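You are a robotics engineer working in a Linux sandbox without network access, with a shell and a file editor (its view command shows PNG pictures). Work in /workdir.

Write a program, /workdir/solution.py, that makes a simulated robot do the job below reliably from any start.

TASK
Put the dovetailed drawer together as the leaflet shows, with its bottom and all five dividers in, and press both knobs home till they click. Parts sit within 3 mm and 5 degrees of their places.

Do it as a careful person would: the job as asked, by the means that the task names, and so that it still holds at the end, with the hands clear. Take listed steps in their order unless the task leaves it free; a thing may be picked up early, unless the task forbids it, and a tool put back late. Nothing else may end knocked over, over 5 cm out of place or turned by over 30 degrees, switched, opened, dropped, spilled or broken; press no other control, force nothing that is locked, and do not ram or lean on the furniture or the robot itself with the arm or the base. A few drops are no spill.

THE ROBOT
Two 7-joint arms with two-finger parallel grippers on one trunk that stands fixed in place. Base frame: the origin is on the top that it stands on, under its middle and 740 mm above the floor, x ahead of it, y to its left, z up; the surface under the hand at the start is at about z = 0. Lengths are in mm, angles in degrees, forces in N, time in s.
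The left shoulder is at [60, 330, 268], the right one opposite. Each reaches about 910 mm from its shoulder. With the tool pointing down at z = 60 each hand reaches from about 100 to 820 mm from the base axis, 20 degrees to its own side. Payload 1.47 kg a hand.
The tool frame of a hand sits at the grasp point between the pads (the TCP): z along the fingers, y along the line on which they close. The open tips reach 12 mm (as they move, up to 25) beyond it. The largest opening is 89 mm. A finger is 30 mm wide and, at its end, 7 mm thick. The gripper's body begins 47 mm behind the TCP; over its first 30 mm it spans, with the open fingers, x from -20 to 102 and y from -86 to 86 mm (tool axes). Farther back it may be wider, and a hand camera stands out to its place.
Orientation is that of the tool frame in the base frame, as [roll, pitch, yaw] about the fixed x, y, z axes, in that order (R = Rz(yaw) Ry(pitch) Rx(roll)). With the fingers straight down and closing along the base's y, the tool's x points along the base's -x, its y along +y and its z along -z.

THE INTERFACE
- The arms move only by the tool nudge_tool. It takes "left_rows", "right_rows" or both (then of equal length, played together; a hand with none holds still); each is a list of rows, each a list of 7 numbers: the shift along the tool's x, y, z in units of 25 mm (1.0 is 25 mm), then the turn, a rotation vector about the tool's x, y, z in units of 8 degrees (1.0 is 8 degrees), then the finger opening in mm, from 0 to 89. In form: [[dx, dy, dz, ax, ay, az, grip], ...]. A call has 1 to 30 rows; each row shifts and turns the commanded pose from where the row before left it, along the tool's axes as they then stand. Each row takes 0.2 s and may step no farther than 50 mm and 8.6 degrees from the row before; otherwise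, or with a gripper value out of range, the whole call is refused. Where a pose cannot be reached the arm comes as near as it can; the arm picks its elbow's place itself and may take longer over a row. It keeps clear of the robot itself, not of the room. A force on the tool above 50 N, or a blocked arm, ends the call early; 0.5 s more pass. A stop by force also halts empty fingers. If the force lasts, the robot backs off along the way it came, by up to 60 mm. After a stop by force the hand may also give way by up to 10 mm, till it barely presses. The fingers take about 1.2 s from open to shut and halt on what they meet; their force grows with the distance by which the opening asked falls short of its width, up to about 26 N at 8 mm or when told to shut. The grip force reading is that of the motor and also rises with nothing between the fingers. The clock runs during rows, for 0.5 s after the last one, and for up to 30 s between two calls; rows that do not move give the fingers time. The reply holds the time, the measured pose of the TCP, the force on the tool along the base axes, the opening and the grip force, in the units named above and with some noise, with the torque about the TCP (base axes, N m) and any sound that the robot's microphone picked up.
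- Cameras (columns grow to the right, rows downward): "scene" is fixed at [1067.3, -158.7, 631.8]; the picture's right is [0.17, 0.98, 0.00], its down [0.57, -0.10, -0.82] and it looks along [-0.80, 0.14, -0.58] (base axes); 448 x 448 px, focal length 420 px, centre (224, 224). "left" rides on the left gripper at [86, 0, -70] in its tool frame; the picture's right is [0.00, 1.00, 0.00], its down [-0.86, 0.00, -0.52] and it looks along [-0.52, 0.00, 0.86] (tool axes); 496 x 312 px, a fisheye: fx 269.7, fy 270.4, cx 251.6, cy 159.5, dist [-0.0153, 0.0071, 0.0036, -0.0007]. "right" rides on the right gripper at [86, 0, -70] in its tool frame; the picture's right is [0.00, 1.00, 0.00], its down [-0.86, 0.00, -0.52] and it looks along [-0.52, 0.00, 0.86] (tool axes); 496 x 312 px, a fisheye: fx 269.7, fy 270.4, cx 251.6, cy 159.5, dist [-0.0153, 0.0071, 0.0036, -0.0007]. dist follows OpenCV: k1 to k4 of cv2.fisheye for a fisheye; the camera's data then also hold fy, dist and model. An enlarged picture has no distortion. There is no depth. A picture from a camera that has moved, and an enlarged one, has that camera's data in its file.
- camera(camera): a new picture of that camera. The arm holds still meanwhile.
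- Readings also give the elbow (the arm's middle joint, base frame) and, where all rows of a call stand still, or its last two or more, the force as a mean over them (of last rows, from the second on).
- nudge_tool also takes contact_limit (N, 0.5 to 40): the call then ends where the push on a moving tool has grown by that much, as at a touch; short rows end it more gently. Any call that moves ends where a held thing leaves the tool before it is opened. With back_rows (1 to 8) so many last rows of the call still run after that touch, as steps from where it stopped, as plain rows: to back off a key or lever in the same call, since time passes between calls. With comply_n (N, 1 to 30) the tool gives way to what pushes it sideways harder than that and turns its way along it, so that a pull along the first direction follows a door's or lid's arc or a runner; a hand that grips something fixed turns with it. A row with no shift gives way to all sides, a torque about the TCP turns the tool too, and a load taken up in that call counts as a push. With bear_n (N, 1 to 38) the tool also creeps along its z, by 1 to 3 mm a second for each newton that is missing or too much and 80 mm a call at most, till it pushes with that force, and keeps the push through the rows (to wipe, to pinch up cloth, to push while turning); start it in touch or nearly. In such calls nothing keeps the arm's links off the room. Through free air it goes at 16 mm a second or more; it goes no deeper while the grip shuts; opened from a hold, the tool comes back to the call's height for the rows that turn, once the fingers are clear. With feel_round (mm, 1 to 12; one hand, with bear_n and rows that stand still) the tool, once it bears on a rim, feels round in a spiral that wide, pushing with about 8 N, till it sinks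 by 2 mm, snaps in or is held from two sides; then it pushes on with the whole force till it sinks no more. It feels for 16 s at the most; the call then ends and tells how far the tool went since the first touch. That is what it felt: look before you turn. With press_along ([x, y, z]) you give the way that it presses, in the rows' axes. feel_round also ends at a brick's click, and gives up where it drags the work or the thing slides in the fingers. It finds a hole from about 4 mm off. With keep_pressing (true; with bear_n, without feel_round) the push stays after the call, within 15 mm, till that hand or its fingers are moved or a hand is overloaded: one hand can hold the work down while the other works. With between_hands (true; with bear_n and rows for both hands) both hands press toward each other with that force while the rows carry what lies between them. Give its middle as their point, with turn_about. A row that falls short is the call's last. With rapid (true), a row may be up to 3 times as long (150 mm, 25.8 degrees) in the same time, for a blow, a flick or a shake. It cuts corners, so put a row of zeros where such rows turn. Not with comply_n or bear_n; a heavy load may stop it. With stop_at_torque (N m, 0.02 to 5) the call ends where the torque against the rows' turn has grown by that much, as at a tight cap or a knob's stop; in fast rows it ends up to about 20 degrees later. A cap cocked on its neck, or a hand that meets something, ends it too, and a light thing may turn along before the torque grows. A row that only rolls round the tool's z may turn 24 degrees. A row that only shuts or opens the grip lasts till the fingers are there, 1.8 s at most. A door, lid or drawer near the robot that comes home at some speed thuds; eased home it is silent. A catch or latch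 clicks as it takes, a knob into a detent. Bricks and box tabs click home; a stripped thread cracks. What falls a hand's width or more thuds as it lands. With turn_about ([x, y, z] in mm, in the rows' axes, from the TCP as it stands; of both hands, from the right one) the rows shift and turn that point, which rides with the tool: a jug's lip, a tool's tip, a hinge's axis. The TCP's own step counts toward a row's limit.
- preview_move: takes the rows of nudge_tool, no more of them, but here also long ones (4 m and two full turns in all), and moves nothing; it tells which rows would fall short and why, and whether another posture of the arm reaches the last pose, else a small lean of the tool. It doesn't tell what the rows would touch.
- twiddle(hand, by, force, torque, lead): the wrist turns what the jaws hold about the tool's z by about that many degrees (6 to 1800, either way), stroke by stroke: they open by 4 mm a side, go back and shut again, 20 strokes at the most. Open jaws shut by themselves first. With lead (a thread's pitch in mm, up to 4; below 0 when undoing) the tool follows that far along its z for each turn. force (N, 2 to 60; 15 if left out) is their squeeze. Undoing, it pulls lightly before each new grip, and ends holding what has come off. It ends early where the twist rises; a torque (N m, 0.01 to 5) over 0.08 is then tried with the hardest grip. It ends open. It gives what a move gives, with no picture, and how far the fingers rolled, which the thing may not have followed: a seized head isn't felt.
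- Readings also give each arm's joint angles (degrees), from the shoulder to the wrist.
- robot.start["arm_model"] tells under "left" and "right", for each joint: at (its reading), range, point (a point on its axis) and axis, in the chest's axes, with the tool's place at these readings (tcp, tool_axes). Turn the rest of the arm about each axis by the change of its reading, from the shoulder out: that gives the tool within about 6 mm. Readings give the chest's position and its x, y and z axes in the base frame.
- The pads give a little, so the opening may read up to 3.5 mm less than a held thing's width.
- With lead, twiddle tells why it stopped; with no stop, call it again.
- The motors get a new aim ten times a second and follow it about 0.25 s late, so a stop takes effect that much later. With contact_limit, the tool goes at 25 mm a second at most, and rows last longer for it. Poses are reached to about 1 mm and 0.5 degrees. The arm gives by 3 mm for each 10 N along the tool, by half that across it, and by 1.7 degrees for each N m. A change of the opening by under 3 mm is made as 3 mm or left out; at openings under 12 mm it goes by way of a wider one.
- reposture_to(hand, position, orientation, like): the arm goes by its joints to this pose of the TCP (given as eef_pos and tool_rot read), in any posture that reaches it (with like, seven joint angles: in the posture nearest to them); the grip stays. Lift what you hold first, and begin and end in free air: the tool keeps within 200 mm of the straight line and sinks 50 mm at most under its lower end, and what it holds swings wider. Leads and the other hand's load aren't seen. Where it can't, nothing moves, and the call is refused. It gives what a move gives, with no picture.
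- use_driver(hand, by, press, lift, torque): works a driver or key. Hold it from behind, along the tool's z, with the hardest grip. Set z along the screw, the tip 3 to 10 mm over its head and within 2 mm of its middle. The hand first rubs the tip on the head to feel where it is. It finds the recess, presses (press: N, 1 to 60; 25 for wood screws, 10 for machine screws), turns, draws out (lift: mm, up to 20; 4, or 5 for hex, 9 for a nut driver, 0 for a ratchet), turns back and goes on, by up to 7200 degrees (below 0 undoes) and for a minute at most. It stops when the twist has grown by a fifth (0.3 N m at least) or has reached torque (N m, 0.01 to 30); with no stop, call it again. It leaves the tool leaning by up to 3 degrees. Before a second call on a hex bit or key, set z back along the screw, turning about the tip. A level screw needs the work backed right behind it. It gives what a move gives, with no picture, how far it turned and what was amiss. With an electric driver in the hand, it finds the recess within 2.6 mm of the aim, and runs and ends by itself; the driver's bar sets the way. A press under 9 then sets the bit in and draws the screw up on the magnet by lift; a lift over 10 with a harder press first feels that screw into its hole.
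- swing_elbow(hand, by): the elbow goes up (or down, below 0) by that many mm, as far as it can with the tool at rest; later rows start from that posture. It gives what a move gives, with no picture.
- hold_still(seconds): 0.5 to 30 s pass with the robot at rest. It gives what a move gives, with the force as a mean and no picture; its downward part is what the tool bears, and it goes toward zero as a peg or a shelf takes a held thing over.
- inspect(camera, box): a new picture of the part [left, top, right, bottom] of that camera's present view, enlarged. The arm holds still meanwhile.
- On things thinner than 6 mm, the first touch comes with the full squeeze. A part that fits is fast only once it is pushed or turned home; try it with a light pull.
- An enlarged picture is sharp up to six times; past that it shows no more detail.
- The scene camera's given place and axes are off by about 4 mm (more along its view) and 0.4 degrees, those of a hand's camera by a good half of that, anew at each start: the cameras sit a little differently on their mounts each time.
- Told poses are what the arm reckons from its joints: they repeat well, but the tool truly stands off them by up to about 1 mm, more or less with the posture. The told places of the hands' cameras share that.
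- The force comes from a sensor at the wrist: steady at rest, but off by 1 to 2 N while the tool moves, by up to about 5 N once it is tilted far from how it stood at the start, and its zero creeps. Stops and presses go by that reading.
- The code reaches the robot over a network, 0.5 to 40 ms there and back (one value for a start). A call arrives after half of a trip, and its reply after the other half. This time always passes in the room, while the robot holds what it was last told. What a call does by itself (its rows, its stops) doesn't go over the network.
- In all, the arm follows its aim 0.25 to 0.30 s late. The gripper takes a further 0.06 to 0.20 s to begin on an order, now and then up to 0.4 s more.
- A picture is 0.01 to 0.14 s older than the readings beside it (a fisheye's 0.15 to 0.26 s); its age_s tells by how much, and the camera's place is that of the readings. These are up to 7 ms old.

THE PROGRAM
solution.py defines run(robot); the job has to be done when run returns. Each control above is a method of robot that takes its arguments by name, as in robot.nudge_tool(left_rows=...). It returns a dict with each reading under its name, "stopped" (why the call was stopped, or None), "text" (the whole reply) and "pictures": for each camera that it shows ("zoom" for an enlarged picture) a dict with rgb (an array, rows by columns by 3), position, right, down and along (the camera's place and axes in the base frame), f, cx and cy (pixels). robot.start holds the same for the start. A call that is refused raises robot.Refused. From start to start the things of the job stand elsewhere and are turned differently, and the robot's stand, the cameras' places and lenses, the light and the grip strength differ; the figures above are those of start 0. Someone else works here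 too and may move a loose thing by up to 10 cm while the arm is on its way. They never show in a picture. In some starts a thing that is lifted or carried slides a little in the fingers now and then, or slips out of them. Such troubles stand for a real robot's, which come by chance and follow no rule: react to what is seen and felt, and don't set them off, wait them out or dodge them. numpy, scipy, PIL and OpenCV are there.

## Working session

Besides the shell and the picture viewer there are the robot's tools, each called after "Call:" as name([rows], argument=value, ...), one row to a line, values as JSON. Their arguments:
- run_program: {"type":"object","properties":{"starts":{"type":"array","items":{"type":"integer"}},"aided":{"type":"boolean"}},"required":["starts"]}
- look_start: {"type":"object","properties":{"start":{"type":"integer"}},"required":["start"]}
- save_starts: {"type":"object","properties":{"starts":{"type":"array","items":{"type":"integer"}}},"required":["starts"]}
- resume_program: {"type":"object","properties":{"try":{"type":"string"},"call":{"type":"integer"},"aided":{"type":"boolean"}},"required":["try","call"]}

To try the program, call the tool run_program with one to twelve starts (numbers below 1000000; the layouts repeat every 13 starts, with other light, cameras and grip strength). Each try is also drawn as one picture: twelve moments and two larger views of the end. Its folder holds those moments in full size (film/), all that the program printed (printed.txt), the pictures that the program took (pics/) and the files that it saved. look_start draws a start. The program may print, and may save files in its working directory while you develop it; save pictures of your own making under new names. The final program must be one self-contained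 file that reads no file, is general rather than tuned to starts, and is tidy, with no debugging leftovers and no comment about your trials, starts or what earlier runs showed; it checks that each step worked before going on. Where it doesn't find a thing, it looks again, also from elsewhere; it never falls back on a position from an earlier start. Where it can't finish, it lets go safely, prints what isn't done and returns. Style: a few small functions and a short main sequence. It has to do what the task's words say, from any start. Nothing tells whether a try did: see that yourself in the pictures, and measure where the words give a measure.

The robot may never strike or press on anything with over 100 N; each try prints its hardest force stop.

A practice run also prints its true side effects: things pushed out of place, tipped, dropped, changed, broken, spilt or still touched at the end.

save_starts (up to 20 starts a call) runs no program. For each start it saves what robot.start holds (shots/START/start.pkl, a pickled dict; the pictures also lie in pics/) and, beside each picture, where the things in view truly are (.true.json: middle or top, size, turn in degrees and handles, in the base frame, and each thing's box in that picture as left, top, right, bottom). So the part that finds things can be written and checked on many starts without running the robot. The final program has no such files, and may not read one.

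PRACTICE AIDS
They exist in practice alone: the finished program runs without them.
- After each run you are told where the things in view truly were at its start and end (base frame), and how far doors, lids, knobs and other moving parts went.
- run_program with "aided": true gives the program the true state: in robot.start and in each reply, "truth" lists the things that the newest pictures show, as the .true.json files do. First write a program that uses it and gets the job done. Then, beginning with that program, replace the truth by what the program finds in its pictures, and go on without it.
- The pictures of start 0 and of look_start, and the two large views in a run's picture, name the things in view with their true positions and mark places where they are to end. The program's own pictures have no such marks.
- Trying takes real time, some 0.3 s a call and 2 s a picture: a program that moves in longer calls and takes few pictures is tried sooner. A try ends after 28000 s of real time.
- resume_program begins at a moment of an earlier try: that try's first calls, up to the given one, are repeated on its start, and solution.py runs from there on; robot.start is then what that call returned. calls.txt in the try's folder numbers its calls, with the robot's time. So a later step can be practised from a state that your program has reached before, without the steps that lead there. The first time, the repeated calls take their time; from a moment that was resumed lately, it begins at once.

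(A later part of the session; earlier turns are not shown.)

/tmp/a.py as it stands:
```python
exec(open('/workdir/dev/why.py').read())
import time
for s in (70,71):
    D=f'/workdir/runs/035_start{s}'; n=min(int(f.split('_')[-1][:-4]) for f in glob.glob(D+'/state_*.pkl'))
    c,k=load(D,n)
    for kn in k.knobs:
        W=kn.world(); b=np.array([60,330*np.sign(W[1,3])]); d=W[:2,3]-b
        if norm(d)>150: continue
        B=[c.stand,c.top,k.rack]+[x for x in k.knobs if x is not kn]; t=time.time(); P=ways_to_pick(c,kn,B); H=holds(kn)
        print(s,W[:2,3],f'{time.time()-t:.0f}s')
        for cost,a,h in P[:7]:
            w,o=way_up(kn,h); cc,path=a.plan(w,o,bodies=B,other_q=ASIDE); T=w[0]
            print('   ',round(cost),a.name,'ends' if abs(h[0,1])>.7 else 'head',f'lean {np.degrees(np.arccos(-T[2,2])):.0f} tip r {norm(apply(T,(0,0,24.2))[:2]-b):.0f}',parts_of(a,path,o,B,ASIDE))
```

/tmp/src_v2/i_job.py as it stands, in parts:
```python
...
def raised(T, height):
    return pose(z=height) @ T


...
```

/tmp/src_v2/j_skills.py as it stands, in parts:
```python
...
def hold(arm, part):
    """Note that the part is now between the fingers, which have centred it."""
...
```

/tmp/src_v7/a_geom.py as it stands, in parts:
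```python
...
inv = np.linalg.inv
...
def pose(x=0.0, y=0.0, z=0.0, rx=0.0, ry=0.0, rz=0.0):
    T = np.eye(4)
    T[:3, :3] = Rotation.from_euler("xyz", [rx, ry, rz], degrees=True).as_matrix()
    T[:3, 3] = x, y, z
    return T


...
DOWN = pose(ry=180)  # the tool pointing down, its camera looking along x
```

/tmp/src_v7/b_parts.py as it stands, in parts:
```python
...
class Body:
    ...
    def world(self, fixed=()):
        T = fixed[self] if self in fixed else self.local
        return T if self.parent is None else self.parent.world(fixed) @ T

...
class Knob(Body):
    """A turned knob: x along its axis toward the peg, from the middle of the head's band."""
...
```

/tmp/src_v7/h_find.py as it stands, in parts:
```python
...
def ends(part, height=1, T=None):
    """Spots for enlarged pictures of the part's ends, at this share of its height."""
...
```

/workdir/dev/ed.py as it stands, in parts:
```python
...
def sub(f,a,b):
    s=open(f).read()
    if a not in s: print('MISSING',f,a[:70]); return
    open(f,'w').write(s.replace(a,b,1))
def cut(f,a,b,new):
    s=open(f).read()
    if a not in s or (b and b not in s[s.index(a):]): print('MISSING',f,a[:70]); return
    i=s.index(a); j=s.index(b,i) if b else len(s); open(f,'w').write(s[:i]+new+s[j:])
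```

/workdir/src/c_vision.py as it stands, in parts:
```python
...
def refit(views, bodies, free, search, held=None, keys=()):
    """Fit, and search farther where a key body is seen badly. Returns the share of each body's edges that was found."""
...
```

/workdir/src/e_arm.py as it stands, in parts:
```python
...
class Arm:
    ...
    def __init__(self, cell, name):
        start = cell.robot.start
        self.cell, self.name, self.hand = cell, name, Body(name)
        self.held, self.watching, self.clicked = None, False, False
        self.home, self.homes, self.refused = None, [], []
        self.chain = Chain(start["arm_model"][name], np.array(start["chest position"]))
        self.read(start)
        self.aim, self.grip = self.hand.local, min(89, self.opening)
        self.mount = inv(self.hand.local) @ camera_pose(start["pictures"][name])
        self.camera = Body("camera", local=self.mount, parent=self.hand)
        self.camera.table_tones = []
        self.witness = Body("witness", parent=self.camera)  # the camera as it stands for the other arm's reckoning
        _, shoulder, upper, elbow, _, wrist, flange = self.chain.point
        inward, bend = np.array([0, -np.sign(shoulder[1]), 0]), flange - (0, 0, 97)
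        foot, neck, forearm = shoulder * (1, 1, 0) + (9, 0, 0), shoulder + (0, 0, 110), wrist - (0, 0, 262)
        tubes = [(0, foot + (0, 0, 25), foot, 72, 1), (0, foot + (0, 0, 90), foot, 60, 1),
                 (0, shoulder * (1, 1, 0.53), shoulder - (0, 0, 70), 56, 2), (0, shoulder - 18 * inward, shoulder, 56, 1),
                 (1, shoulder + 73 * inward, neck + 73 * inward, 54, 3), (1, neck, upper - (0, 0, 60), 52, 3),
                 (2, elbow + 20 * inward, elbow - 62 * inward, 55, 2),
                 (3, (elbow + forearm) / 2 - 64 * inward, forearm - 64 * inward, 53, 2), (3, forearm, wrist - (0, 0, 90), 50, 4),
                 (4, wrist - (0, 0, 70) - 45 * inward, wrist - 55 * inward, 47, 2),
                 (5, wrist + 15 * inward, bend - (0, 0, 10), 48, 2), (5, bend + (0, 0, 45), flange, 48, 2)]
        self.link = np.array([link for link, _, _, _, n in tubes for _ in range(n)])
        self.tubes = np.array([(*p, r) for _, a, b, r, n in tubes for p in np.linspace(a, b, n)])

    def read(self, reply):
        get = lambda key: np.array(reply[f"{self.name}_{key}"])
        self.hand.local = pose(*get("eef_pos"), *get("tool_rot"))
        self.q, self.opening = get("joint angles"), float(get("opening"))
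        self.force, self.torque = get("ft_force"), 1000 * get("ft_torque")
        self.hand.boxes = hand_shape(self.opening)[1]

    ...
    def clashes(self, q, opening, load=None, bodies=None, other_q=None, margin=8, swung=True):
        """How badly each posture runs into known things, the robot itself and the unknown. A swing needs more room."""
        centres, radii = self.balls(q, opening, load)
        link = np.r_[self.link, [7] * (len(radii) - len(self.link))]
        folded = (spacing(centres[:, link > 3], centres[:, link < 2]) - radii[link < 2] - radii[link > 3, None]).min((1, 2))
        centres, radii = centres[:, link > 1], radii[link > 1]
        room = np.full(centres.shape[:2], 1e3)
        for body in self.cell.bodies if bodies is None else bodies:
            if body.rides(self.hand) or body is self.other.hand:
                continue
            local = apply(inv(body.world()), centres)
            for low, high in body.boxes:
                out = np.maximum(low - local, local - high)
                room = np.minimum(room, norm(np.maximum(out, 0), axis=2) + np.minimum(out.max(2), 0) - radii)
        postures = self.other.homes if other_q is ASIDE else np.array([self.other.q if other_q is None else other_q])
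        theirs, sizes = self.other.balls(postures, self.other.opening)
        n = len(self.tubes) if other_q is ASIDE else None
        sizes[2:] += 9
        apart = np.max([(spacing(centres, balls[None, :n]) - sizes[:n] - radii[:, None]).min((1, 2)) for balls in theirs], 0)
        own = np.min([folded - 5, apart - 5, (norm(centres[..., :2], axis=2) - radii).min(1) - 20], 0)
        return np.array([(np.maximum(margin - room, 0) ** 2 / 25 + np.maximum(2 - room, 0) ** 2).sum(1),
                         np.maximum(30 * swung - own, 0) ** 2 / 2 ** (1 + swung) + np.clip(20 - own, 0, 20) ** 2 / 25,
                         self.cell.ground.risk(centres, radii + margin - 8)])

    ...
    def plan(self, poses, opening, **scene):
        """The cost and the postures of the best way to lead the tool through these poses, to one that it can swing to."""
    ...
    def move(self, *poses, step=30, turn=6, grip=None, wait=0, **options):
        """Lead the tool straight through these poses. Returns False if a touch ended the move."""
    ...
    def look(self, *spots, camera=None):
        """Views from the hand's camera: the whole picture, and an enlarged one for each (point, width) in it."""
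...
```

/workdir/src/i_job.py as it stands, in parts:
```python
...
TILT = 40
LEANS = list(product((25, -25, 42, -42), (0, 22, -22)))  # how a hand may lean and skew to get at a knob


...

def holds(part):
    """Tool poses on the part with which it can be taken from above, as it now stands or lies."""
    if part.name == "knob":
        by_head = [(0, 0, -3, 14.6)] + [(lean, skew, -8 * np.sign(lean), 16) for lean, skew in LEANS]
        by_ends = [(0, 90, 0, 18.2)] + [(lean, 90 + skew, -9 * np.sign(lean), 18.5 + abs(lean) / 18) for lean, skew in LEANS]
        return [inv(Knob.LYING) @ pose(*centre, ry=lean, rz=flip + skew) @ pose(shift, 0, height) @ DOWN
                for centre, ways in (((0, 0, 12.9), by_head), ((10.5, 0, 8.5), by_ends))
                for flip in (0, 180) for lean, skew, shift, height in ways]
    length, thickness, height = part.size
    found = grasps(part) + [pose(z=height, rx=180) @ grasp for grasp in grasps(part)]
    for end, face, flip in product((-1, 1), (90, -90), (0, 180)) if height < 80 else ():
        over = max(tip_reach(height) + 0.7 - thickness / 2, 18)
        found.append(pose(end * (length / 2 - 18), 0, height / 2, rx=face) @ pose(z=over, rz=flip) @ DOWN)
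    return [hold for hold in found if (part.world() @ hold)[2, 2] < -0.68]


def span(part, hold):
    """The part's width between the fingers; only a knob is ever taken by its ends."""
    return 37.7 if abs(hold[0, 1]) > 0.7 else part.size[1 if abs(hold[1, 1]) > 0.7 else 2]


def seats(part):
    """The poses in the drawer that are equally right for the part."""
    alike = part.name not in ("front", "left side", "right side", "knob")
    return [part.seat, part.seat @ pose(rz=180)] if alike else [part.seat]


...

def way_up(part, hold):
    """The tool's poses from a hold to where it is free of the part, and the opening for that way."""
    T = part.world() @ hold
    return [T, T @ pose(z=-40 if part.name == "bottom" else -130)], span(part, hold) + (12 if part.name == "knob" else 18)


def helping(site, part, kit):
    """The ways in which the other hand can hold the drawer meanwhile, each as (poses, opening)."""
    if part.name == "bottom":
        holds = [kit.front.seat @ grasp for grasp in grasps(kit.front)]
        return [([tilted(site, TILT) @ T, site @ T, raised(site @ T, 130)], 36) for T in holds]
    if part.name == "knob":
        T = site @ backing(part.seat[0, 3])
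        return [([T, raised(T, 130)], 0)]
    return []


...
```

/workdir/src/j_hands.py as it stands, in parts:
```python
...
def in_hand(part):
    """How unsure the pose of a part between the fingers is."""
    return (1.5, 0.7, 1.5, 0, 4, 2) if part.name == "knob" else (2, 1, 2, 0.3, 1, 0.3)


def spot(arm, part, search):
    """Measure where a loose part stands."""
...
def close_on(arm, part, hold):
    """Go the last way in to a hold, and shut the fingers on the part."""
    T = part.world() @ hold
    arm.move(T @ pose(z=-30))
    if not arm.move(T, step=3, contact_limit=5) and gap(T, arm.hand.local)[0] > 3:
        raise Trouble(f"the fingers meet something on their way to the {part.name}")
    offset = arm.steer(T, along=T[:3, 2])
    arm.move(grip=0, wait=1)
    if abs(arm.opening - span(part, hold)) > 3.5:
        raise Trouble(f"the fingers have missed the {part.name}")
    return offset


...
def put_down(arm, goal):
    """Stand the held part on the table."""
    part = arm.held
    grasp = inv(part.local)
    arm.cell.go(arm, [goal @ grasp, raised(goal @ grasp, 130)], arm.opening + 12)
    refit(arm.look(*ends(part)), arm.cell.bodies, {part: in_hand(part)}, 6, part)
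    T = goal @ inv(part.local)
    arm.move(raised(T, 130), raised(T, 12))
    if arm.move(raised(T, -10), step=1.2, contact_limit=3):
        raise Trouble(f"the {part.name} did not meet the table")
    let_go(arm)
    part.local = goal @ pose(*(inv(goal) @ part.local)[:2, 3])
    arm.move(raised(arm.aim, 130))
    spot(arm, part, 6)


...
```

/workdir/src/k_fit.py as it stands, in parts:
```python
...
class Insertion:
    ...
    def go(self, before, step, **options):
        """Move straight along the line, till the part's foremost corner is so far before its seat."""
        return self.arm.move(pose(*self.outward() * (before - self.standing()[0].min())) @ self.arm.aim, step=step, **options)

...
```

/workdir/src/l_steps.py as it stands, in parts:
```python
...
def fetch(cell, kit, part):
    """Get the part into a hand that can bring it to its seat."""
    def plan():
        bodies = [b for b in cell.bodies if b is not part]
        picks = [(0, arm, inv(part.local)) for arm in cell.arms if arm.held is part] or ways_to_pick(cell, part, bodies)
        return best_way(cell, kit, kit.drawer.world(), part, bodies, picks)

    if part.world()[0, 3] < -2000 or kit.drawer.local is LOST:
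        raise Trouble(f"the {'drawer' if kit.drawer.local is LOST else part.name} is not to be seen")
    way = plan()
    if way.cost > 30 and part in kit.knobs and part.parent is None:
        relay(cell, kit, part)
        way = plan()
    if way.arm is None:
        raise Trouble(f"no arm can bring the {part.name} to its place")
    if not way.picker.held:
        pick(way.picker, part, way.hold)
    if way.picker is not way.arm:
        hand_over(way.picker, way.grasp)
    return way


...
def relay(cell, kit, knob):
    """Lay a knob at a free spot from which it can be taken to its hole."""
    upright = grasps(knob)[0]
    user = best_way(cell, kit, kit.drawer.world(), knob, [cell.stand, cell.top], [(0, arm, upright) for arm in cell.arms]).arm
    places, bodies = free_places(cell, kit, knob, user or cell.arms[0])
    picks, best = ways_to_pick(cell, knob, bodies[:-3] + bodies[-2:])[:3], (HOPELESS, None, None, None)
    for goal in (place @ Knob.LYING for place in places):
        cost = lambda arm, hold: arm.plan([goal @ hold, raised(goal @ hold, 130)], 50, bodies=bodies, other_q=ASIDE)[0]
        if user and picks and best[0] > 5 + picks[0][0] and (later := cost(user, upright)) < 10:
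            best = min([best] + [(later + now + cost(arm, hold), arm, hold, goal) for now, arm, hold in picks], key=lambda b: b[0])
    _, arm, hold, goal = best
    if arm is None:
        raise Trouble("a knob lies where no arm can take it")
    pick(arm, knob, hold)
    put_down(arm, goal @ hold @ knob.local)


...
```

```bash
cd /workdir && cat > /tmp/e.py <<'E'
exec(open('/workdir/dev/ed.py').read())
f='src/e_arm.py'
sub(f,"""(0, foot + (0, 0, 25), foot, 72, 1), (0, foot + (0, 0, 90), foot, 60, 1),
                 (0, shoulder * (1, 1, 0.53), shoulder - (0, 0, 70), 56, 2),""","""(0, foot + (0, 0, 20), foot + (0, 0, 50), 74, 2), (0, foot + (0, 0, 95), foot, 66, 1),
                 (0, shoulder * (1, 1, 0.53), shoulder - (0, 0, 70), 56, 2),""")
sub(f,"sizes[2:] += 9","sizes[3:] += 9")
sub(f,"np.maximum(30 * swung - own, 0) ** 2 / 2 ** (1 + swung)","np.maximum(30 * swung - own, 0) ** 2 / 4 ** swung")
f='src/i_job.py'
cut(f,"def holds(part):","    length, thickness, height = part.size\n    found",'''def knob_holds():
    """Tool poses on a lying knob: upright by its head, then leaning by its head, by its two ends and by its peg."""
    leans = list(product((25, -25, 42, -42), (0, 22, -22), (0, 180)))
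    ways = [(0, 12.9, 0, flip, -3, 14.6) for flip in (0, 180)]
    ways += [(0, 12.9, lean, flip + skew, -8 * np.sign(lean), 16) for lean, skew, flip in leans]
    ways += [(10.5, 8.5, lean, 90 + flip + skew, -9 * np.sign(lean), 18.5 + abs(lean) / 18) for lean, skew, flip in leans]
    ways += [(22.5, 2.3, 66, skew, -15, 25) for skew in (0, 12, -12, 24, -24)]
    return [inv(Knob.LYING) @ pose(x, 0, z, ry=lean, rz=yaw) @ pose(shift, 0, height) @ DOWN for x, z, lean, yaw, shift, height in ways]


def holds(part):
    """Tool poses on the part with which it can be taken from above, as it now stands or lies."""
    if part.name == "knob":
        return knob_holds()
''')
sub(f,"LEANS = list(product((25, -25, 42, -42), (0, 22, -22)))  # how a hand may lean and skew to get at a knob\n","")
cut(f,"def span(part, hold):","def seats(part):",'''def span(part, hold):
    """The part's width between the fingers."""
    if part.name == "knob":
        return 37.7 if abs(hold[0, 1]) > 0.7 else 12.5 if hold[0, 3] > 20 else 25
    return part.size[1 if abs(hold[1, 1]) > 0.7 else 2]


''')
cut(f,"def way_up(part, hold):","def helping(",'''def backed_off(T):
    """The tool's pose well back along its axis, and well up."""
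    return raised(T @ pose(z=-130), max(0, 100 + 130 * T[2, 2]))


def way_up(part, hold):
    """The tool's poses from a hold to where it is free of the part, and the opening for that way."""
    T = part.world() @ hold
    return [T, T @ pose(z=-40) if part.name == "bottom" else backed_off(T)], span(part, hold) + (12 if part.name == "knob" else 18)


''')
f='src/j_hands.py'
sub(f,"abs(arm.opening - span(part, hold)) > 3.5","abs(arm.opening - span(part, hold)) > (6 if part.name == \"knob\" else 3.5)")
cut(f,"    arm.cell.go(arm, [goal @ grasp","    if arm.move(raised(T, -10)",'''    arm.cell.go(arm, [goal @ grasp, raised(goal @ grasp, 40), backed_off(goal @ grasp)], arm.opening + 12)
    if part.name != "knob":
        refit(arm.look(*ends(part)), arm.cell.bodies, {part: in_hand(part)}, 6, part)
    T = goal @ inv(part.local)
    arm.move(backed_off(T), raised(T, 40), raised(T, 12))
''')
sub(f,"    arm.move(raised(arm.aim, 130))\n    spot(arm, part, 6)","    arm.move(raised(arm.aim, 40), backed_off(arm.aim))\n    spot(arm, part, 6)")
f='src/l_steps.py'
sub(f,"arm.plan([goal @ hold, raised(goal @ hold, 130)], 50,","arm.plan([goal @ hold, backed_off(goal @ hold)], 50,")
sub(f,"way.cost > 30 and part in kit.knobs","way.cost > 20 and part in kit.knobs")
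E
python3 /tmp/e.py; sed -i "s/for s in (70,71)/for s in (70,71,72,73)/; s/P\[:7\]/P[:4]/; s/'ends' if abs(h\[0,1\])>.7 else 'head'/span(kn,h)/" /tmp/a.py; python3 /tmp/a.py
```

```text
70 [ 160. -301.] 5s
    16 left 12.5 lean 66 tip r 107 things/self/ground [8. 0. 0.] swung [0.] strain 4 q [ 82.  55. -11. 124. -20. -67.  10.]
    17 left 12.5 lean 66 tip r 106 things/self/ground [8. 0. 0.] swung [0.] strain 1 q [  88.   36.  -16.  123.  140.   53. -157.]
    18 right 12.5 lean 66 tip r 107 things/self/ground [8. 5. 0.] swung [0.] strain 1 q [108.  26. -34. 151.  -5.  71. 164.]
    19 left 37.7 lean 42 tip r 98 things/self/ground [1. 0. 0.] swung [0.] strain 0 q [60. 44. 12. 96. 50. 45. 62.]
71 [  90. -422.] 4s
    13 right 12.5 lean 66 tip r 104 things/self/ground [8. 4. 0.] swung [0.] strain 0 q [ 44.  40. -54. 151.  13.  73. 147.]
    17 right 12.5 lean 66 tip r 103 things/self/ground [8. 4. 0.] swung [0.] strain 0 q [ 36.  43. -55. 148.  17.  77. 146.]
    17 right 12.5 lean 66 tip r 105 things/self/ground [8. 4. 0.] swung [0.] strain 0 q [ 53.  37. -53. 154.   9.  69. 149.]
    19 right 12.5 lean 66 tip r 103 things/self/ground [8. 2. 0.] swung [0.] strain 1 q [ 42.  68. -65. 143.  36.  92. 127.]
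72 [  36. -210.] 5s
    9 left 25 lean 25 tip r 114 things/self/ground [0. 0. 0.] swung [0.] strain 2 q [  29.   48.   58.  124.  -81.   22. -147.]
    17 right 25 lean 25 tip r 114 things/self/ground [0. 7. 0.] swung [0.] strain 3 q [143. -59. -80. 174. -52.  72.  57.]
    18 right 25 lean 42 tip r 113 things/self/ground [8. 3. 2.] swung [0.] strain 2 q [ 160.  -13.  -81.  164.   -3.   60. -162.]
    22 left 25 lean 42 tip r 113 things/self/ground [8. 0. 2.] swung [0.] strain 4 q [ 87.  34. -10. 135. -47. -37.  19.]
73 [183. 279.] 5s
    6 left 25 lean 42 tip r 130 things/self/ground [0. 3. 0.] swung [0.] strain 3 q [ 90.  38. -96. 167.  57.  82. 168.]
    8 left 25 lean 42 tip r 126 things/self/ground [1. 0. 0.] swung [0.] strain 0 q [-42.  -4.  39. 165.  22.  60.   7.]
    9 left 25 lean 42 tip r 126 things/self/ground [0. 0. 0.] swung [0.] strain 1 q [  70.  -17.  -80.  166.    0.   56. -155.]
    10 left 25 lean 42 tip r 130 things/self/ground [1. 8. 0.] swung [0.] strain 2 q [ 53. -48. -93. 170. -34.  60.  60.]
73 [117. 426.] 4s
    8 left 25 lean 42 tip r 107 things/self/ground [0. 5. 0.] swung [0.] strain 4 q [ 113.   13. -132.  172.  -10.   56.  161.]
    9 left 12.5 lean 66 tip r 120 things/self/ground [8. 0. 0.] swung [0.] strain 0 q [ 45.  38. -51. 148.   9.  73. 150.]
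    9 left 25 lean 42 tip r 107 things/self/ground [1. 5. 0.] swung [0.] strain 3 q [  96.   22. -108.  172.    5.   55.  -30.]
    13 left 12.5 lean 66 tip r 121 things/self/ground [8. 0. 0.] swung [0.] strain 0 q [ 52.  34. -49. 151.   3.  70. 152.]
```

```bash
cd /workdir && ls src dev && wc -l src/*.py && cat dev/exp_knob.py
```

```text
dev:
bp.py
co.py
corner.py
ct.py
dbg.py
e1.py
e2.py
e3.py
e4.py
e5.py
e6.py
e7.py
e8.py
ed.py
exp_base.py
exp_knob.py
fake.py
fl.py
h1.py
kin.py
kin0.py
lg.sh
lib0.py
load.py
ref.py
rf.py
rt.py
sd.py
selftest.py
smoke.py
stock.py
stock2.py
sv.py
t1.py
t2.py
t3.py
t4.py
t5.py
t6.py
tip.py
trace.py
truth.py
v1.py
v2.py
v3.py
v4.py
v5.py
v6.py
why.py
x1.py
x2.py
x3.py
x4.py
x5.py
x6.py

src:
a_geom.py
b_parts.py
c_vision.py
d_chain.py
e_arm.py
f_ground.py
g_cell.py
h_find.py
i_job.py
j_hands.py
k_fit.py
l_steps.py
   66 src/a_geom.py
  147 src/b_parts.py
  219 src/c_vision.py
   61 src/d_chain.py
  251 src/e_arm.py
   53 src/f_ground.py
  124 src/g_cell.py
  134 src/h_find.py
  217 src/i_job.py
  119 src/j_hands.py
  218 src/k_fit.py
  253 src/l_steps.py
 1862 total
def assemble(cell,kit):
    DEV['on']=True
    if kit.drawer.local is LOST: kit.drawer.local=choose_site(cell,kit)
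    for kn in kit.knobs:
        W=kn.world()
        if norm((W[0,3]-60,abs(W[1,3])-330))<140:
            P=ways_to_pick(cell,kn,[b for b in cell.bodies]); say('picks',[(round(c),a.name,round(abs(h[0,1]),1)) for c,a,h in P[:4]])
            relay(cell,kit,kn); say('relaid',W[:2,3],kn.world()[:2,3])
```

```bash
cd /workdir && cat src/a_geom.py src/b_parts.py src/c_vision.py src/d_chain.py
```

```text
from collections import namedtuple
from contextlib import contextmanager
from itertools import product

import cv2
import numpy as np
from scipy import ndimage
from scipy.sparse.csgraph import dijkstra
from scipy.spatial.transform import Rotation

inv = np.linalg.inv
norm = np.linalg.norm


class Trouble(Exception):
    """A step did not work."""


# ---------------------------------------------------------------- poses (4 x 4, mm and degrees)

def pose(x=0.0, y=0.0, z=0.0, rx=0.0, ry=0.0, rz=0.0):
    T = np.eye(4)
    T[:3, :3] = Rotation.from_euler("xyz", [rx, ry, rz], degrees=True).as_matrix()
    T[:3, 3] = x, y, z
    return T


def apply(T, points):
    return np.asarray(points, float) @ T[:3, :3].T + T[:3, 3]


def raised(T, height):
    return pose(z=height) @ T


def turn_of(R):
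    return Rotation.from_matrix(R).as_rotvec()


def yaw_of(T):
    return np.degrees(np.arctan2(T[1, 0], T[0, 0]))


def angles_of(T):
    pitch = np.degrees(np.arctan2(-T[2, 0], np.hypot(T[0, 0], T[1, 0])))
    rest = inv(pose(ry=pitch, rz=yaw_of(T))) @ T
    return [float(angle) for angle in (np.degrees(np.arctan2(rest[2, 1], rest[1, 1])), pitch, yaw_of(T))]


def gap(A, B):
    """Distance and angle between two poses."""
    return norm(A[:3, 3] - B[:3, 3]), np.degrees(norm(turn_of(A[:3, :3].T @ B[:3, :3])))


def between(A, B, step, turn):
    """Poses from A (left out) to B, no farther apart than step and turn."""
    distance, angle = gap(A, B)
    n, spin = max(1, int(np.ceil(max(distance / step, angle / turn)))), turn_of(A[:3, :3].T @ B[:3, :3])
    poses = np.linspace(A, B, n + 1)
    poses[:, :3, :3] = A[:3, :3] @ Rotation.from_rotvec(np.linspace(0 * spin, spin, n + 1)).as_matrix()
    return list(poses[1:])


DOWN = pose(ry=180)  # the tool pointing down, its camera looking along x


# ---------------------------------------------------------------- the parts
# A board has x along it, y through it and z up, from the middle of its lower edge.

class Body:
    """A rigid thing: edges to see it by, boxes that it fills, and its pose on a parent body."""

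    def __init__(self, name, size=None, edges=(), boxes=(), local=None, parent=None):
        self.name, self.size, self.parent = name, size, parent
        self.local = np.eye(4) if local is None else local
        self.pivot = np.eye(4)  # its pose in the axes in which it is likely to shift and turn
        self.middle = np.array([0, 0, size[2] / 2 if size else 0])
        self.boxes = np.reshape(boxes, (-1, 2, 3)).astype(float)
        self.points, self.tangents = np.zeros((0, 3)), np.zeros((0, 3))
        for a, b in np.array(edges, float):
            n = int(norm(b - a) / (5 if norm(b - a) > 20 else 1.7))
            self.points = np.vstack([self.points, a + (np.arange(n)[:, None] + 1) / (n + 1) * (b - a)])
            self.tangents = np.vstack([self.tangents, np.tile((b - a) / norm(b - a), (n, 1))])

    def world(self, fixed=()):
        T = fixed[self] if self in fixed else self.local
        return T if self.parent is None else self.parent.world(fixed) @ T

    def attach(self, parent):
        """Ride on another body from now on, without moving."""
        self.local = self.world() if parent is None else inv(parent.world()) @ self.world()
        self.parent = parent

    def rides(self, other):
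        return self is other or self.parent is not None and self.parent.rides(other)

    def holds(self, points, margin):
        """Whether one of these points (base frame) lies in the body."""
        local = apply(inv(self.world()), points)
        return ((local > self.boxes[0, 0] - margin) & (local < self.boxes[0, 1] + margin)).all(1).any()

    def corners(self):
        return np.array(list(product(*self.boxes[0].T)))

    def outline(self, eye):
        return self.points, self.tangents


class Knob(Body):
    """A turned knob: x along its axis toward the peg, from the middle of the head's band."""

    PROFILE = np.array([(-7.5, 4), (-6.3, 8.5), (-3.6, 12.4), (3.4, 12.4), (9.6, 7.1), (12, 7), (15.2, 8.4), (17.5, 8.4),
                        (17.5, 4.85), (27.5, 4.85), (29.5, 3.6)])
    LYING = pose(z=12.9, ry=15.5)

    def __init__(self):
        super().__init__("knob", (59, 25, 25), boxes=[((-5, -8, -8), (4, 8, 8)), ((4, -3, -3), (29, 3, 3))])
        self.pivot, self.middle, self.pressed = self.LYING, np.zeros(3), False
        self.points = np.repeat([(-4.0, 0, 0), (12, 0, 0), (27, 0, 0)], 7, axis=0)

    def outline(self, eye):
        """The silhouette as it appears from the eye: of its cones and rims, the points whose rays only graze it."""
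        ring = lambda x, r, angle: np.stack(np.broadcast_arrays(x, r * np.cos(angle), r * np.sin(angle)), -1).reshape(-1, 3)
        a, b = self.PROFILE[:-1], self.PROFILE[1:]
        along, radius = np.vstack([a + s * (b - a) for s in (0.2, 0.5, 0.8)]).T
        dx, dr = np.tile((b - a) / norm(b - a, axis=1)[:, None], (3, 1)).T
        lean = (radius * dx + dr * (eye[0] - along)) / (np.hypot(*eye[1:]) * dx + 1e-9)
        angle = np.arctan2(eye[2], eye[1]) + np.outer([1, -1], np.arccos(np.clip(lean, -1, 1)))
        around = np.linspace(0, 2 * np.pi, 36, endpoint=False)[:, None]
        points = np.vstack([ring(along, radius, angle), ring(*self.PROFILE.T, around)])
        tangents = np.vstack([ring(dx, dr, angle), ring(0, np.ones(len(self.PROFILE)), around + np.pi / 2)])
        rays = points[:, None] + np.arange(-35, 35, 0.5)[:, None] * ((points - eye) / norm(points - eye, axis=1)[:, None])[:, None]
        depth = np.interp(rays[..., 0], *self.PROFILE.T, left=0, right=0) - norm(rays[..., 1:], axis=2)
        keep = depth.max(1) < 0.06
        return points[keep], tangents[keep]


def loop(points):
    return list(zip(points, points[1:] + points[:1]))


def loft(*levels):
    """The edges of a solid that passes through these (z, outline) levels."""
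    rings = [[(x, y, z) for x, y in outline] for z, outline in levels]
    return [edge for ring in rings for edge in loop(ring)] + [edge for a, b in zip(rings, rings[1:]) for edge in zip(a, b)]


def oblong(x, y):
    return [(-x, y), (x, y), (x, -y), (-x, -y)]


def tail(shoulder, end, neck, width):
    return [(shoulder, -neck / 2), (end, -width / 2), (end, width / 2), (shoulder, neck / 2)]


def notch(middle, face, mouth, root, depth):
    """A cut into a face, going toward +x."""
    floor = face - np.sign(face) * depth
    return [(middle - mouth / 2, face), (middle - root / 2, floor), (middle + root / 2, floor), (middle + mouth / 2, face)]


def make_front():
    sockets = notch(-SIDE_X, 9, 8, 11.8, 8.2) + notch(SIDE_X, 9, 8, 11.8, 8.2)
    outline = [(-116, 9)] + sockets + [(116, 9), (116, -9), (-116, -9)]
    holes = [edge for x in (-HOLE_X, HOLE_X) for edge in
             loop([(x + 5.4 * np.cos(a), -9, HOLE_Z + 5.4 * np.sin(a)) for a in np.arange(8) * np.pi / 4])]
    return Body("front", (232, 18, 62), loft((0, outline), (62, outline)) + holes, [((-116, -9, 0), (116, 9, 62))])


def make_side(name, inner):
    """The tail points to -x; inner is the sign of y on the face with the slots and the groove."""
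    y, root = 7 * inner, inner
    cuts = sum((notch(s - SIDE_Y, y, 5.6, 5.6, 3.3) for s in LONG_Y), []) + notch(BACK_Y - SIDE_Y, y, 7.5, 10.3, 6.2)
    outline, full = [(-68, y)] + cuts + [(76, y), (76, -y), (-68, -y)], tail(-68, -76, 7.6, 11.5)
    groove = [(76, y, 7.1), (76, root, 7.1), (76, root, 12.8), (76, y, 12.8), (-68, y, 12.8), (-68, y, 7.1)]
    edges = loft((0, outline), (62, outline)) + loop(groove) + loft((0, tail(-68, -74, 4.6, 7.6)), (8, full), (62, full))
    return Body(name, (152, 14, 62), edges, [((-68, -7, 0), (76, 7, 62)), ((-75.5, -4.5, 5), (-67, 4.5, 62))])


def make_back():
    edges = loft((0, oblong(89.5, 4.7)), (1.3, oblong(90.8, 6)), (48.7, oblong(90.8, 6)), (50, oblong(89.5, 4.7)))
    for s in (-1, 1):
        thin, full = tail(90.8 * s, 94.5 * s, 4, 5.6), tail(90.8 * s, 96.5 * s, 7, 9.8)
        edges += loft((0, thin), (5, full), (45, full), (50, thin))
    return Body("back", (193, 12, 50), edges, [((-90.8, -6, 1), (90.8, 6, 49)), ((-96.5, -4.3, 5), (96.5, 4.3, 45))])


def make_sheet(name, length, height, bevels, slots=(), slot_z=0):
    """A 5 mm board with bevels at its lower and upper edge, and 20 mm slots that open at slot_z."""
    x, (low, high) = length / 2, bevels
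    levels = {0: low, low: 0, height - high: 0, height: high}
    edges = loft(*[(z, oblong(x - inset, 2.5 - inset)) for z, inset in levels.items()])
    for wall in [s + d for s in slots for d in (-2.85, 2.85)]:
        edges += loop([(wall, -2.5, slot_z), (wall, 2.5, slot_z), (wall, 2.5, 20), (wall, -2.5, 20)])
    return Body(name, (length, 5, height), edges, [((-x, -2.5, low / 2), (x, 2.5, height - high / 2))])


def make_rack():
    """The rack, with y toward its far end, and the sheets that stand in it: the bottom, then the dividers."""
    rack = Body("rack", (92, 216, 26), boxes=[((-46, -108, 0), (46, 108, 26))])
    sheets = [make_sheet("bottom", 193, 143, (1.1, 1.1))]
    sheets += [make_sheet("long divider", 188, 40, (1.1, 0), SHORT_X, 40) for _ in LONG_Y]
    sheets += [make_sheet("short divider", 117, 40, (1.1, 0), np.subtract(LONG_Y, np.mean(LONG_Y)), 0) for _ in SHORT_X]
    for k, sheet in enumerate(sheets):
        sheet.parent, sheet.local = rack, pose(0, 90 - 36 * k, 12)
    return rack, sheets


# The drawer has x along its front, y to the rear and z up, from the foot of the front's inner face.
SIDE_X, SIDE_Y, BACK_Y, HOLE_X, HOLE_Z = 98, 68, 124, 48, 35
LONG_Y, SHORT_X = (39.3, 78.7), (-45.5, 0, 45.5)


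# ---------------------------------------------------------------- seeing

def camera_pose(picture):
    T = pose(*picture["position"])
    T[:3, :3] = Rotation.from_matrix(np.transpose([picture[k] for k in ("right", "down", "along")])).as_matrix()
    return T


class View:
    """A picture, with the camera that took it and the poses that the hands had."""

    def __init__(self, picture, camera, hands):
        self.picture, self.camera, self.hands = picture, camera, hands
        r, g, b = np.log(cv2.GaussianBlur(picture["rgb"].astype(np.float32), (0, 0), 0.7) + 25).transpose(2, 0, 1)
        self.tones = np.dstack([(r + 2 * g + b) / 4, 1.3 * (r - b)])

    def prepare(self, bodies, balls):
        """Make a wide view fit for searching: note the table's colour and mask the robot's own body."""
        r, _, b = np.log(cv2.GaussianBlur(self.picture["rgb"].astype(np.float32), (0, 0), 0.8) + 8).transpose(2, 0, 1)
        self.redness, own = r - b, self.covered(bodies, 3).astype(np.uint8)
        for centre, radius in balls:
            seen = apply(self.frame(), centre)
            if seen[2] > radius:
                size = self.picture["f"] * np.arcsin(radius / norm(seen))
                cv2.circle(own, self.project([centre])[0].astype(int).tolist(), int(size), 1, -1)
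        self.own = own > 0
        counts, edges = np.histogram(self.redness[~self.own], 50, (-0.55, -0.05))
        self.camera.table_tones.append(edges[np.argmax(ndimage.gaussian_filter1d(counts, 3, mode="constant"))])
        return self

    def warmth(self):
        """How much redder than the table top each pixel is; NaN where the robot itself is in the way."""
        return np.where(self.own, np.nan, self.redness - np.median(self.camera.table_tones))

    def covered(self, bodies, margin):
        """The pixels that the boxes of these bodies cover, grown by a margin (mm)."""
        mask, corners = np.zeros(self.tones.shape[:2], np.uint8), np.indices((2, 2, 2)).reshape(3, -1).T
        for body in bodies:
            for low, high in body.boxes + np.array([[-margin], [margin]]):
                long = np.arange(3) == np.argmax(high - low)
                for k in range(6):
                    piece = low + np.where(long, (corners + k) / 6, corners) * (high - low)
                    if apply(self.frame(body), piece)[:, 2].min() > 5:
                        cv2.fillConvexPoly(mask, cv2.convexHull(np.rint(self.project(piece, body)).astype(np.int32)), 1)
        return mask > 0

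    def frame(self, body=None):
        """From the body's axes, or the base's, to the camera's."""
        T = inv(self.camera.world(self.hands))
        return T if body is None else T @ body.world(self.hands)

    def project(self, points, body=None):
        p, (x, y, z) = self.picture, apply(self.frame(body), points).T
        if p.get("model") == "fisheye":
            radius = np.hypot(x, y) + 1e-9
            angle = np.arctan2(radius, z)
            scale = angle * np.polyval([*p["dist"][::-1], 1], np.minimum(angle, 1.3) ** 2) / radius
        else:
            scale = 1 / np.maximum(z, 1e-3)
        return np.stack([p["f"] * x * scale + p["cx"] - 0.5, p.get("fy", p["f"]) * y * scale + p["cy"] - 0.5], -1)

    def inside(self, pixels, margin=2):
        return ((pixels > margin) & (pixels < np.array(self.tones.shape[1::-1]) - 1 - margin)).all(-1)

    def hidden(self, points, bodies):
        """Which points (base frame) lie behind a box of these bodies."""
        eye, behind = self.camera.world(self.hands)[:3, 3], np.zeros(len(points), bool)
        for body in bodies:
            T = inv(body.world(self.hands))
            start = apply(T, eye)
            ray = apply(T, points) - start + 1e-9
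            for low, high in body.boxes:
                t = (np.array([low + 0.3, high - 0.3])[:, None] - start) / ray
                behind |= np.maximum(t.min(0).max(1), 0) < np.minimum(t.max(0).min(1), 1)
        return behind


def sample(image, pixels, border=cv2.BORDER_REPLICATE):
    return cv2.remap(image, pixels.astype(np.float32), None, cv2.INTER_LINEAR, borderMode=border)


class Trace:
    """The visible edge points of one body in one view, and the contrast found across each of them."""

    OFFSETS = np.linspace(-1, 1, 61)

    def __init__(self, view, body, bodies, reach):
        self.view, self.body = view, body
        eye = inv(view.frame(body))[:3, 3]
        points, tangents = body.outline(eye)
        pixels = view.project(points, body)
        along = view.project(points + tangents, body) - pixels
        per_mm = view.picture["f"] / norm(points - eye, axis=1)
        thinned = 0.03 + 0.5 * (np.arange(len(points)) * 0.618 % 1) ** 2  # an edge that is seen end on keeps few points
        keep = view.inside(pixels, 4) & (norm(along, axis=1) > thinned * per_mm)
        keep[keep] = ~view.hidden(apply(body.world(view.hands), points[keep]), bodies)
        self.points, self.pixels, self.per_mm = points[keep], pixels[keep], per_mm[keep]
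        self.along = along[keep] / norm(along[keep], axis=1)[:, None]
        self.across = self.along[:, ::-1] * (1, -1)
        self.span = np.maximum(reach * self.per_mm, 2.5)

    def contrast(self):
        line = self.pixels[:, None] + (self.span[:, None] * self.OFFSETS)[..., None] * self.across[:, None]
        step = (np.maximum(self.span / 30, 0.7)[:, None] * self.across)[:, None]
        change = sum(sample(self.view.tones, line + side + step) - sample(self.view.tones, line + side - step)
                     for side in (self.along[:, None], -self.along[:, None]))
        return norm(change, axis=2) * self.view.inside(line)

    def shift(self):
        """How far the points now lie from where they were traced, in spans."""
        return ((self.view.project(self.points, self.body) - self.pixels) * self.across).sum(1) / self.span


def vote(contrast, slopes, start):
    """The step of the unknowns that lays the most points on edges, by a random search."""
    moving = slopes.any(1)
    if not moving.any():
        return 0
    rng, rows, slopes = np.random.default_rng(0), np.arange(moving.sum()), slopes[moving]
    worth = np.pad(contrast[moving] / (contrast[moving] + 0.25), ((0, 0), (1, 1)))
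    best = np.zeros(len(start))
    for spread in (1.5, 1, 1, 0.3):
        shape = (700, len(start))
        steps = best + rng.normal(size=shape) * spread * 0.1 ** rng.integers(0, 3, shape)
        steps[0] = best
        cells = np.clip(np.rint(steps @ slopes.T * 30).astype(int) + 31, 0, 62)
        best = steps[np.argmax(worth[rows, cells].mean(1) - 0.004 * ((steps + start) ** 2).sum(1))]
    return best


def settle(contrast, slopes, start, span, per_mm):
    """The step of the unknowns that best lays the points on the nearest strong edges."""
    peak = np.argmax(contrast[:, 1:-1] * (contrast[:, 1:-1] >= np.maximum(contrast[:, 2:], contrast[:, :-2]))
                     * np.exp(-Trace.OFFSETS[1:-1] ** 2 * 1.5), 1) + 1
    strength, found = contrast[np.arange(len(peak)), peak], Trace.OFFSETS[peak] * span
    slopes, step = slopes * span[:, None], np.zeros(len(start))
    noise = np.hypot(0.5, 0.15 * per_mm)
    for width in (4, 2, 1.5, 1.5):
        weight = strength ** 2 / (strength ** 2 + 0.02) / (1 + ((found - slopes @ step) / noise / width) ** 2) ** 2
        pull = slopes.T * weight / noise ** 2 / 4
        step = np.linalg.solve(pull @ slopes + np.eye(len(start)), pull @ found - start)
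    return step, (strength > 0.1) & (abs(found - slopes @ step) < 2 * noise)


def fit(views, bodies, free, search=0, shown=None):
    """Shift the free bodies till the edges of the shown ones lie on the pictures' edges.

    free gives for each body how unsure its six coordinates are; search is how far (mm) to look first.
    Returns for each shown body which of its visible edge points were found.
    """
    shown = shown or [b for b in bodies if any(b.rides(f) for f in free) and len(b.points)]
    origin = {b: b.local for b in free}
    unsure = np.array(list(free.values()), float)

    def place(x):
        moves = unsure.copy()
        moves[unsure > 0] *= x
        for body, move in zip(free, moves):
            body.local = origin[body] @ inv(body.pivot) @ pose(*move) @ body.pivot

    x = np.zeros((unsure > 0).sum())
    for reach in ([search, search, search / 3] if search else []) + [2, 1.2, 0.8]:
        traces = [t for t in (Trace(v, b, bodies, reach) for v in views for b in shown) if len(t.points)]
        if not traces:
            return {b: np.zeros(0, bool) for b in shown}
        contrast, slopes = np.vstack([t.contrast() for t in traces]), []
        for nudge in 0.05 * np.eye(len(x)):
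            place(x + nudge)
            slopes.append(np.hstack([t.shift() for t in traces]) / 0.05)
        if reach > 2:
            for mine in (np.nonzero(unsure)[0] == k for k in range(len(free))):
                x[mine] += vote(contrast, np.transpose(slopes)[:, mine], x[mine])
        else:
            step, found = settle(contrast, np.transpose(slopes), x, np.hstack([t.span for t in traces]),
                                 np.hstack([t.per_mm for t in traces]))
            x = x + step
        place(x)
    owner = np.hstack([[shown.index(t.body)] * len(t.points) for t in traces])
    return {b: found[owner == i] for i, b in enumerate(shown)}


def share(found):
    return found.sum() / max(len(found), 20)


def weight(found):
    """The evidence for a fit: the edge points found against those missed."""
    return (found - 0.45).sum()


def untwist(views, bodies, part):
    """Find a part that has turned far between the fingers."""
    best, start = (0.7, part.local), part.local
    for angle in (7, -7, 14, -14, 21, -21, 28, -28, 35, -35, 42, -42):
        part.local = start @ inv(part.pivot) @ pose(ry=angle) @ part.pivot
        best = max(best, (share(fit(views, bodies, {part: (3, 1, 3, 0.3, 3, 0.3)}, 8)[part]), part.local), key=lambda b: b[0])
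    part.local = best[1]


def refit(views, bodies, free, search, held=None, keys=()):
    """Fit, and search farther where a key body is seen badly. Returns the share of each body's edges that was found."""
    before, found = [b.local for b in free], fit(views, bodies, free, search)
    poor = [b for b in found if b in (keys or free) and len(found[b]) > 20 and share(found[b]) < 0.7]
    if poor:
        first = [b.local for b in free]
        for body, local in zip(free, before):
            body.local = local
        if held in poor:
            untwist(views, bodies, held)
        fit(views, bodies, {b: np.multiply(free[b], 3 if any(p.rides(b) for p in poor) else 1) for b in free}, 12)
        second = fit(views, bodies, free, 3)
        if sum(map(weight, second.values())) > sum(map(weight, found.values())) + 10:
            found = second
        else:
            for body, local in zip(free, first):
                body.local = local
    return {b: share(found[b]) for b in found}


# ---------------------------------------------------------------- the arms

class Chain:
    """Kinematics of one arm; angles in degrees, any number of postures at once."""

    def __init__(self, model, chest):
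        self.range = np.array(model["range"])
        self.zero = np.array(model["at"])
        self.axis = np.array(model["axis"]) / norm(model["axis"], axis=1)[:, None]
        self.point = np.array(model["point"]) + chest
        self.tool = pose(*(model["tcp"] + chest))
        self.tool[:3, :3] = Rotation.from_matrix(np.transpose(model["tool_axes"])).as_matrix()
        M = self.links(np.zeros((1, 7)))[0]
        self.axis = np.einsum("jab,jb->ja", M[:7, :3, :3], self.axis)
        self.point = np.einsum("jab,jb->ja", M[:7, :3, :3], self.point) + M[:7, :3, 3]
        self.tool, self.zero = M[7], np.zeros(7)

    def links(self, q):
        """How each of the seven links has moved from the zero posture, then the tool's pose."""
        a = np.radians(q - self.zero)[..., None, None]
        K = np.cross(np.eye(3), self.axis[:, None, :])
        S = np.tile(np.eye(4), (len(q), 8, 1, 1))
        S[:, :7, :3, :3] += np.sin(a) * K + (1 - np.cos(a)) * (K @ K)
        S[:, :7, :3, 3] = self.point - np.einsum("njab,jb->nja", S[:, :7, :3, :3], self.point)
        S[:, 7] = self.tool
        for j in range(1, 8):
            S[:, j] = S[:, j - 1] @ S[:, j]
        return S

    def solve(self, T, q, steps=40):
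        """Postures near q that put the tool at T, and which of them do."""
        for _ in range(steps):
            M = self.links(q)
            tcp = M[:, 7]
            miss = np.hstack([(T[..., :3, 3] - tcp[:, :3, 3]) / 300,
                              turn_of(T[..., :3, :3] @ tcp[:, :3, :3].transpose(0, 2, 1))])
            size = norm(miss, axis=1)
            axis = np.einsum("njab,jb->nja", M[:, :7, :3, :3], self.axis)
            point = np.einsum("njab,jb->nja", M[:, :7, :3, :3], self.point) + M[:, :7, :3, 3]
            J = np.concatenate([np.cross(axis, tcp[:, None, :3, 3] - point) / 300, axis], axis=2)
            ease = np.radians(np.clip(q, self.range[:, 0] + 12, self.range[:, 1] - 12) - q) * 0.3
            want = miss * np.minimum(1, 0.4 / (size + 1e-9))[:, None] - np.einsum("nja,nj->na", J, ease)
            gain = np.linalg.solve(J.transpose(0, 2, 1) @ J + 2e-4 * np.eye(6), want[..., None])
            q = np.clip(q + np.degrees((J @ gain)[..., 0] + ease), *self.range.T)
        return q, size < 2e-3

    def seeds(self, T):
        """A spread of elbow-up postures that face T."""
        d = T[:3, 3] - 200 * T[:3, 2] - self.point[0]
        facing = np.degrees(np.arctan2(d[1], d[0])) * self.axis[0, 2]
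        return np.array([[facing - swing, -20, swing, 130, roll, 70, wrist] for swing in (-90, -40, 0, 40, 90)
                         for roll in (-70, 0, 70) for wrist in (-120, 0, 120)], float)

    def strain(self, q):
        """How awkward postures are: near a stop, wrist straight or bent backward, or elbow swung far out."""
        margin = np.minimum(q - self.range[:, 0], self.range[:, 1] - q)
        stops = 4 * np.maximum(0, 1 - margin / 20) ** 2 + np.maximum(0, 5 - margin) ** 2
        return (stops.sum(1) + np.clip(1 - q[:, 5] / 25, 0, 1) ** 2 * 4
                + (q[:, 2] / 90) ** 2 + (q[:, 4] / 150) ** 2 + (np.maximum(0, abs(q[:, 1]) - 50) / 40) ** 2)
```

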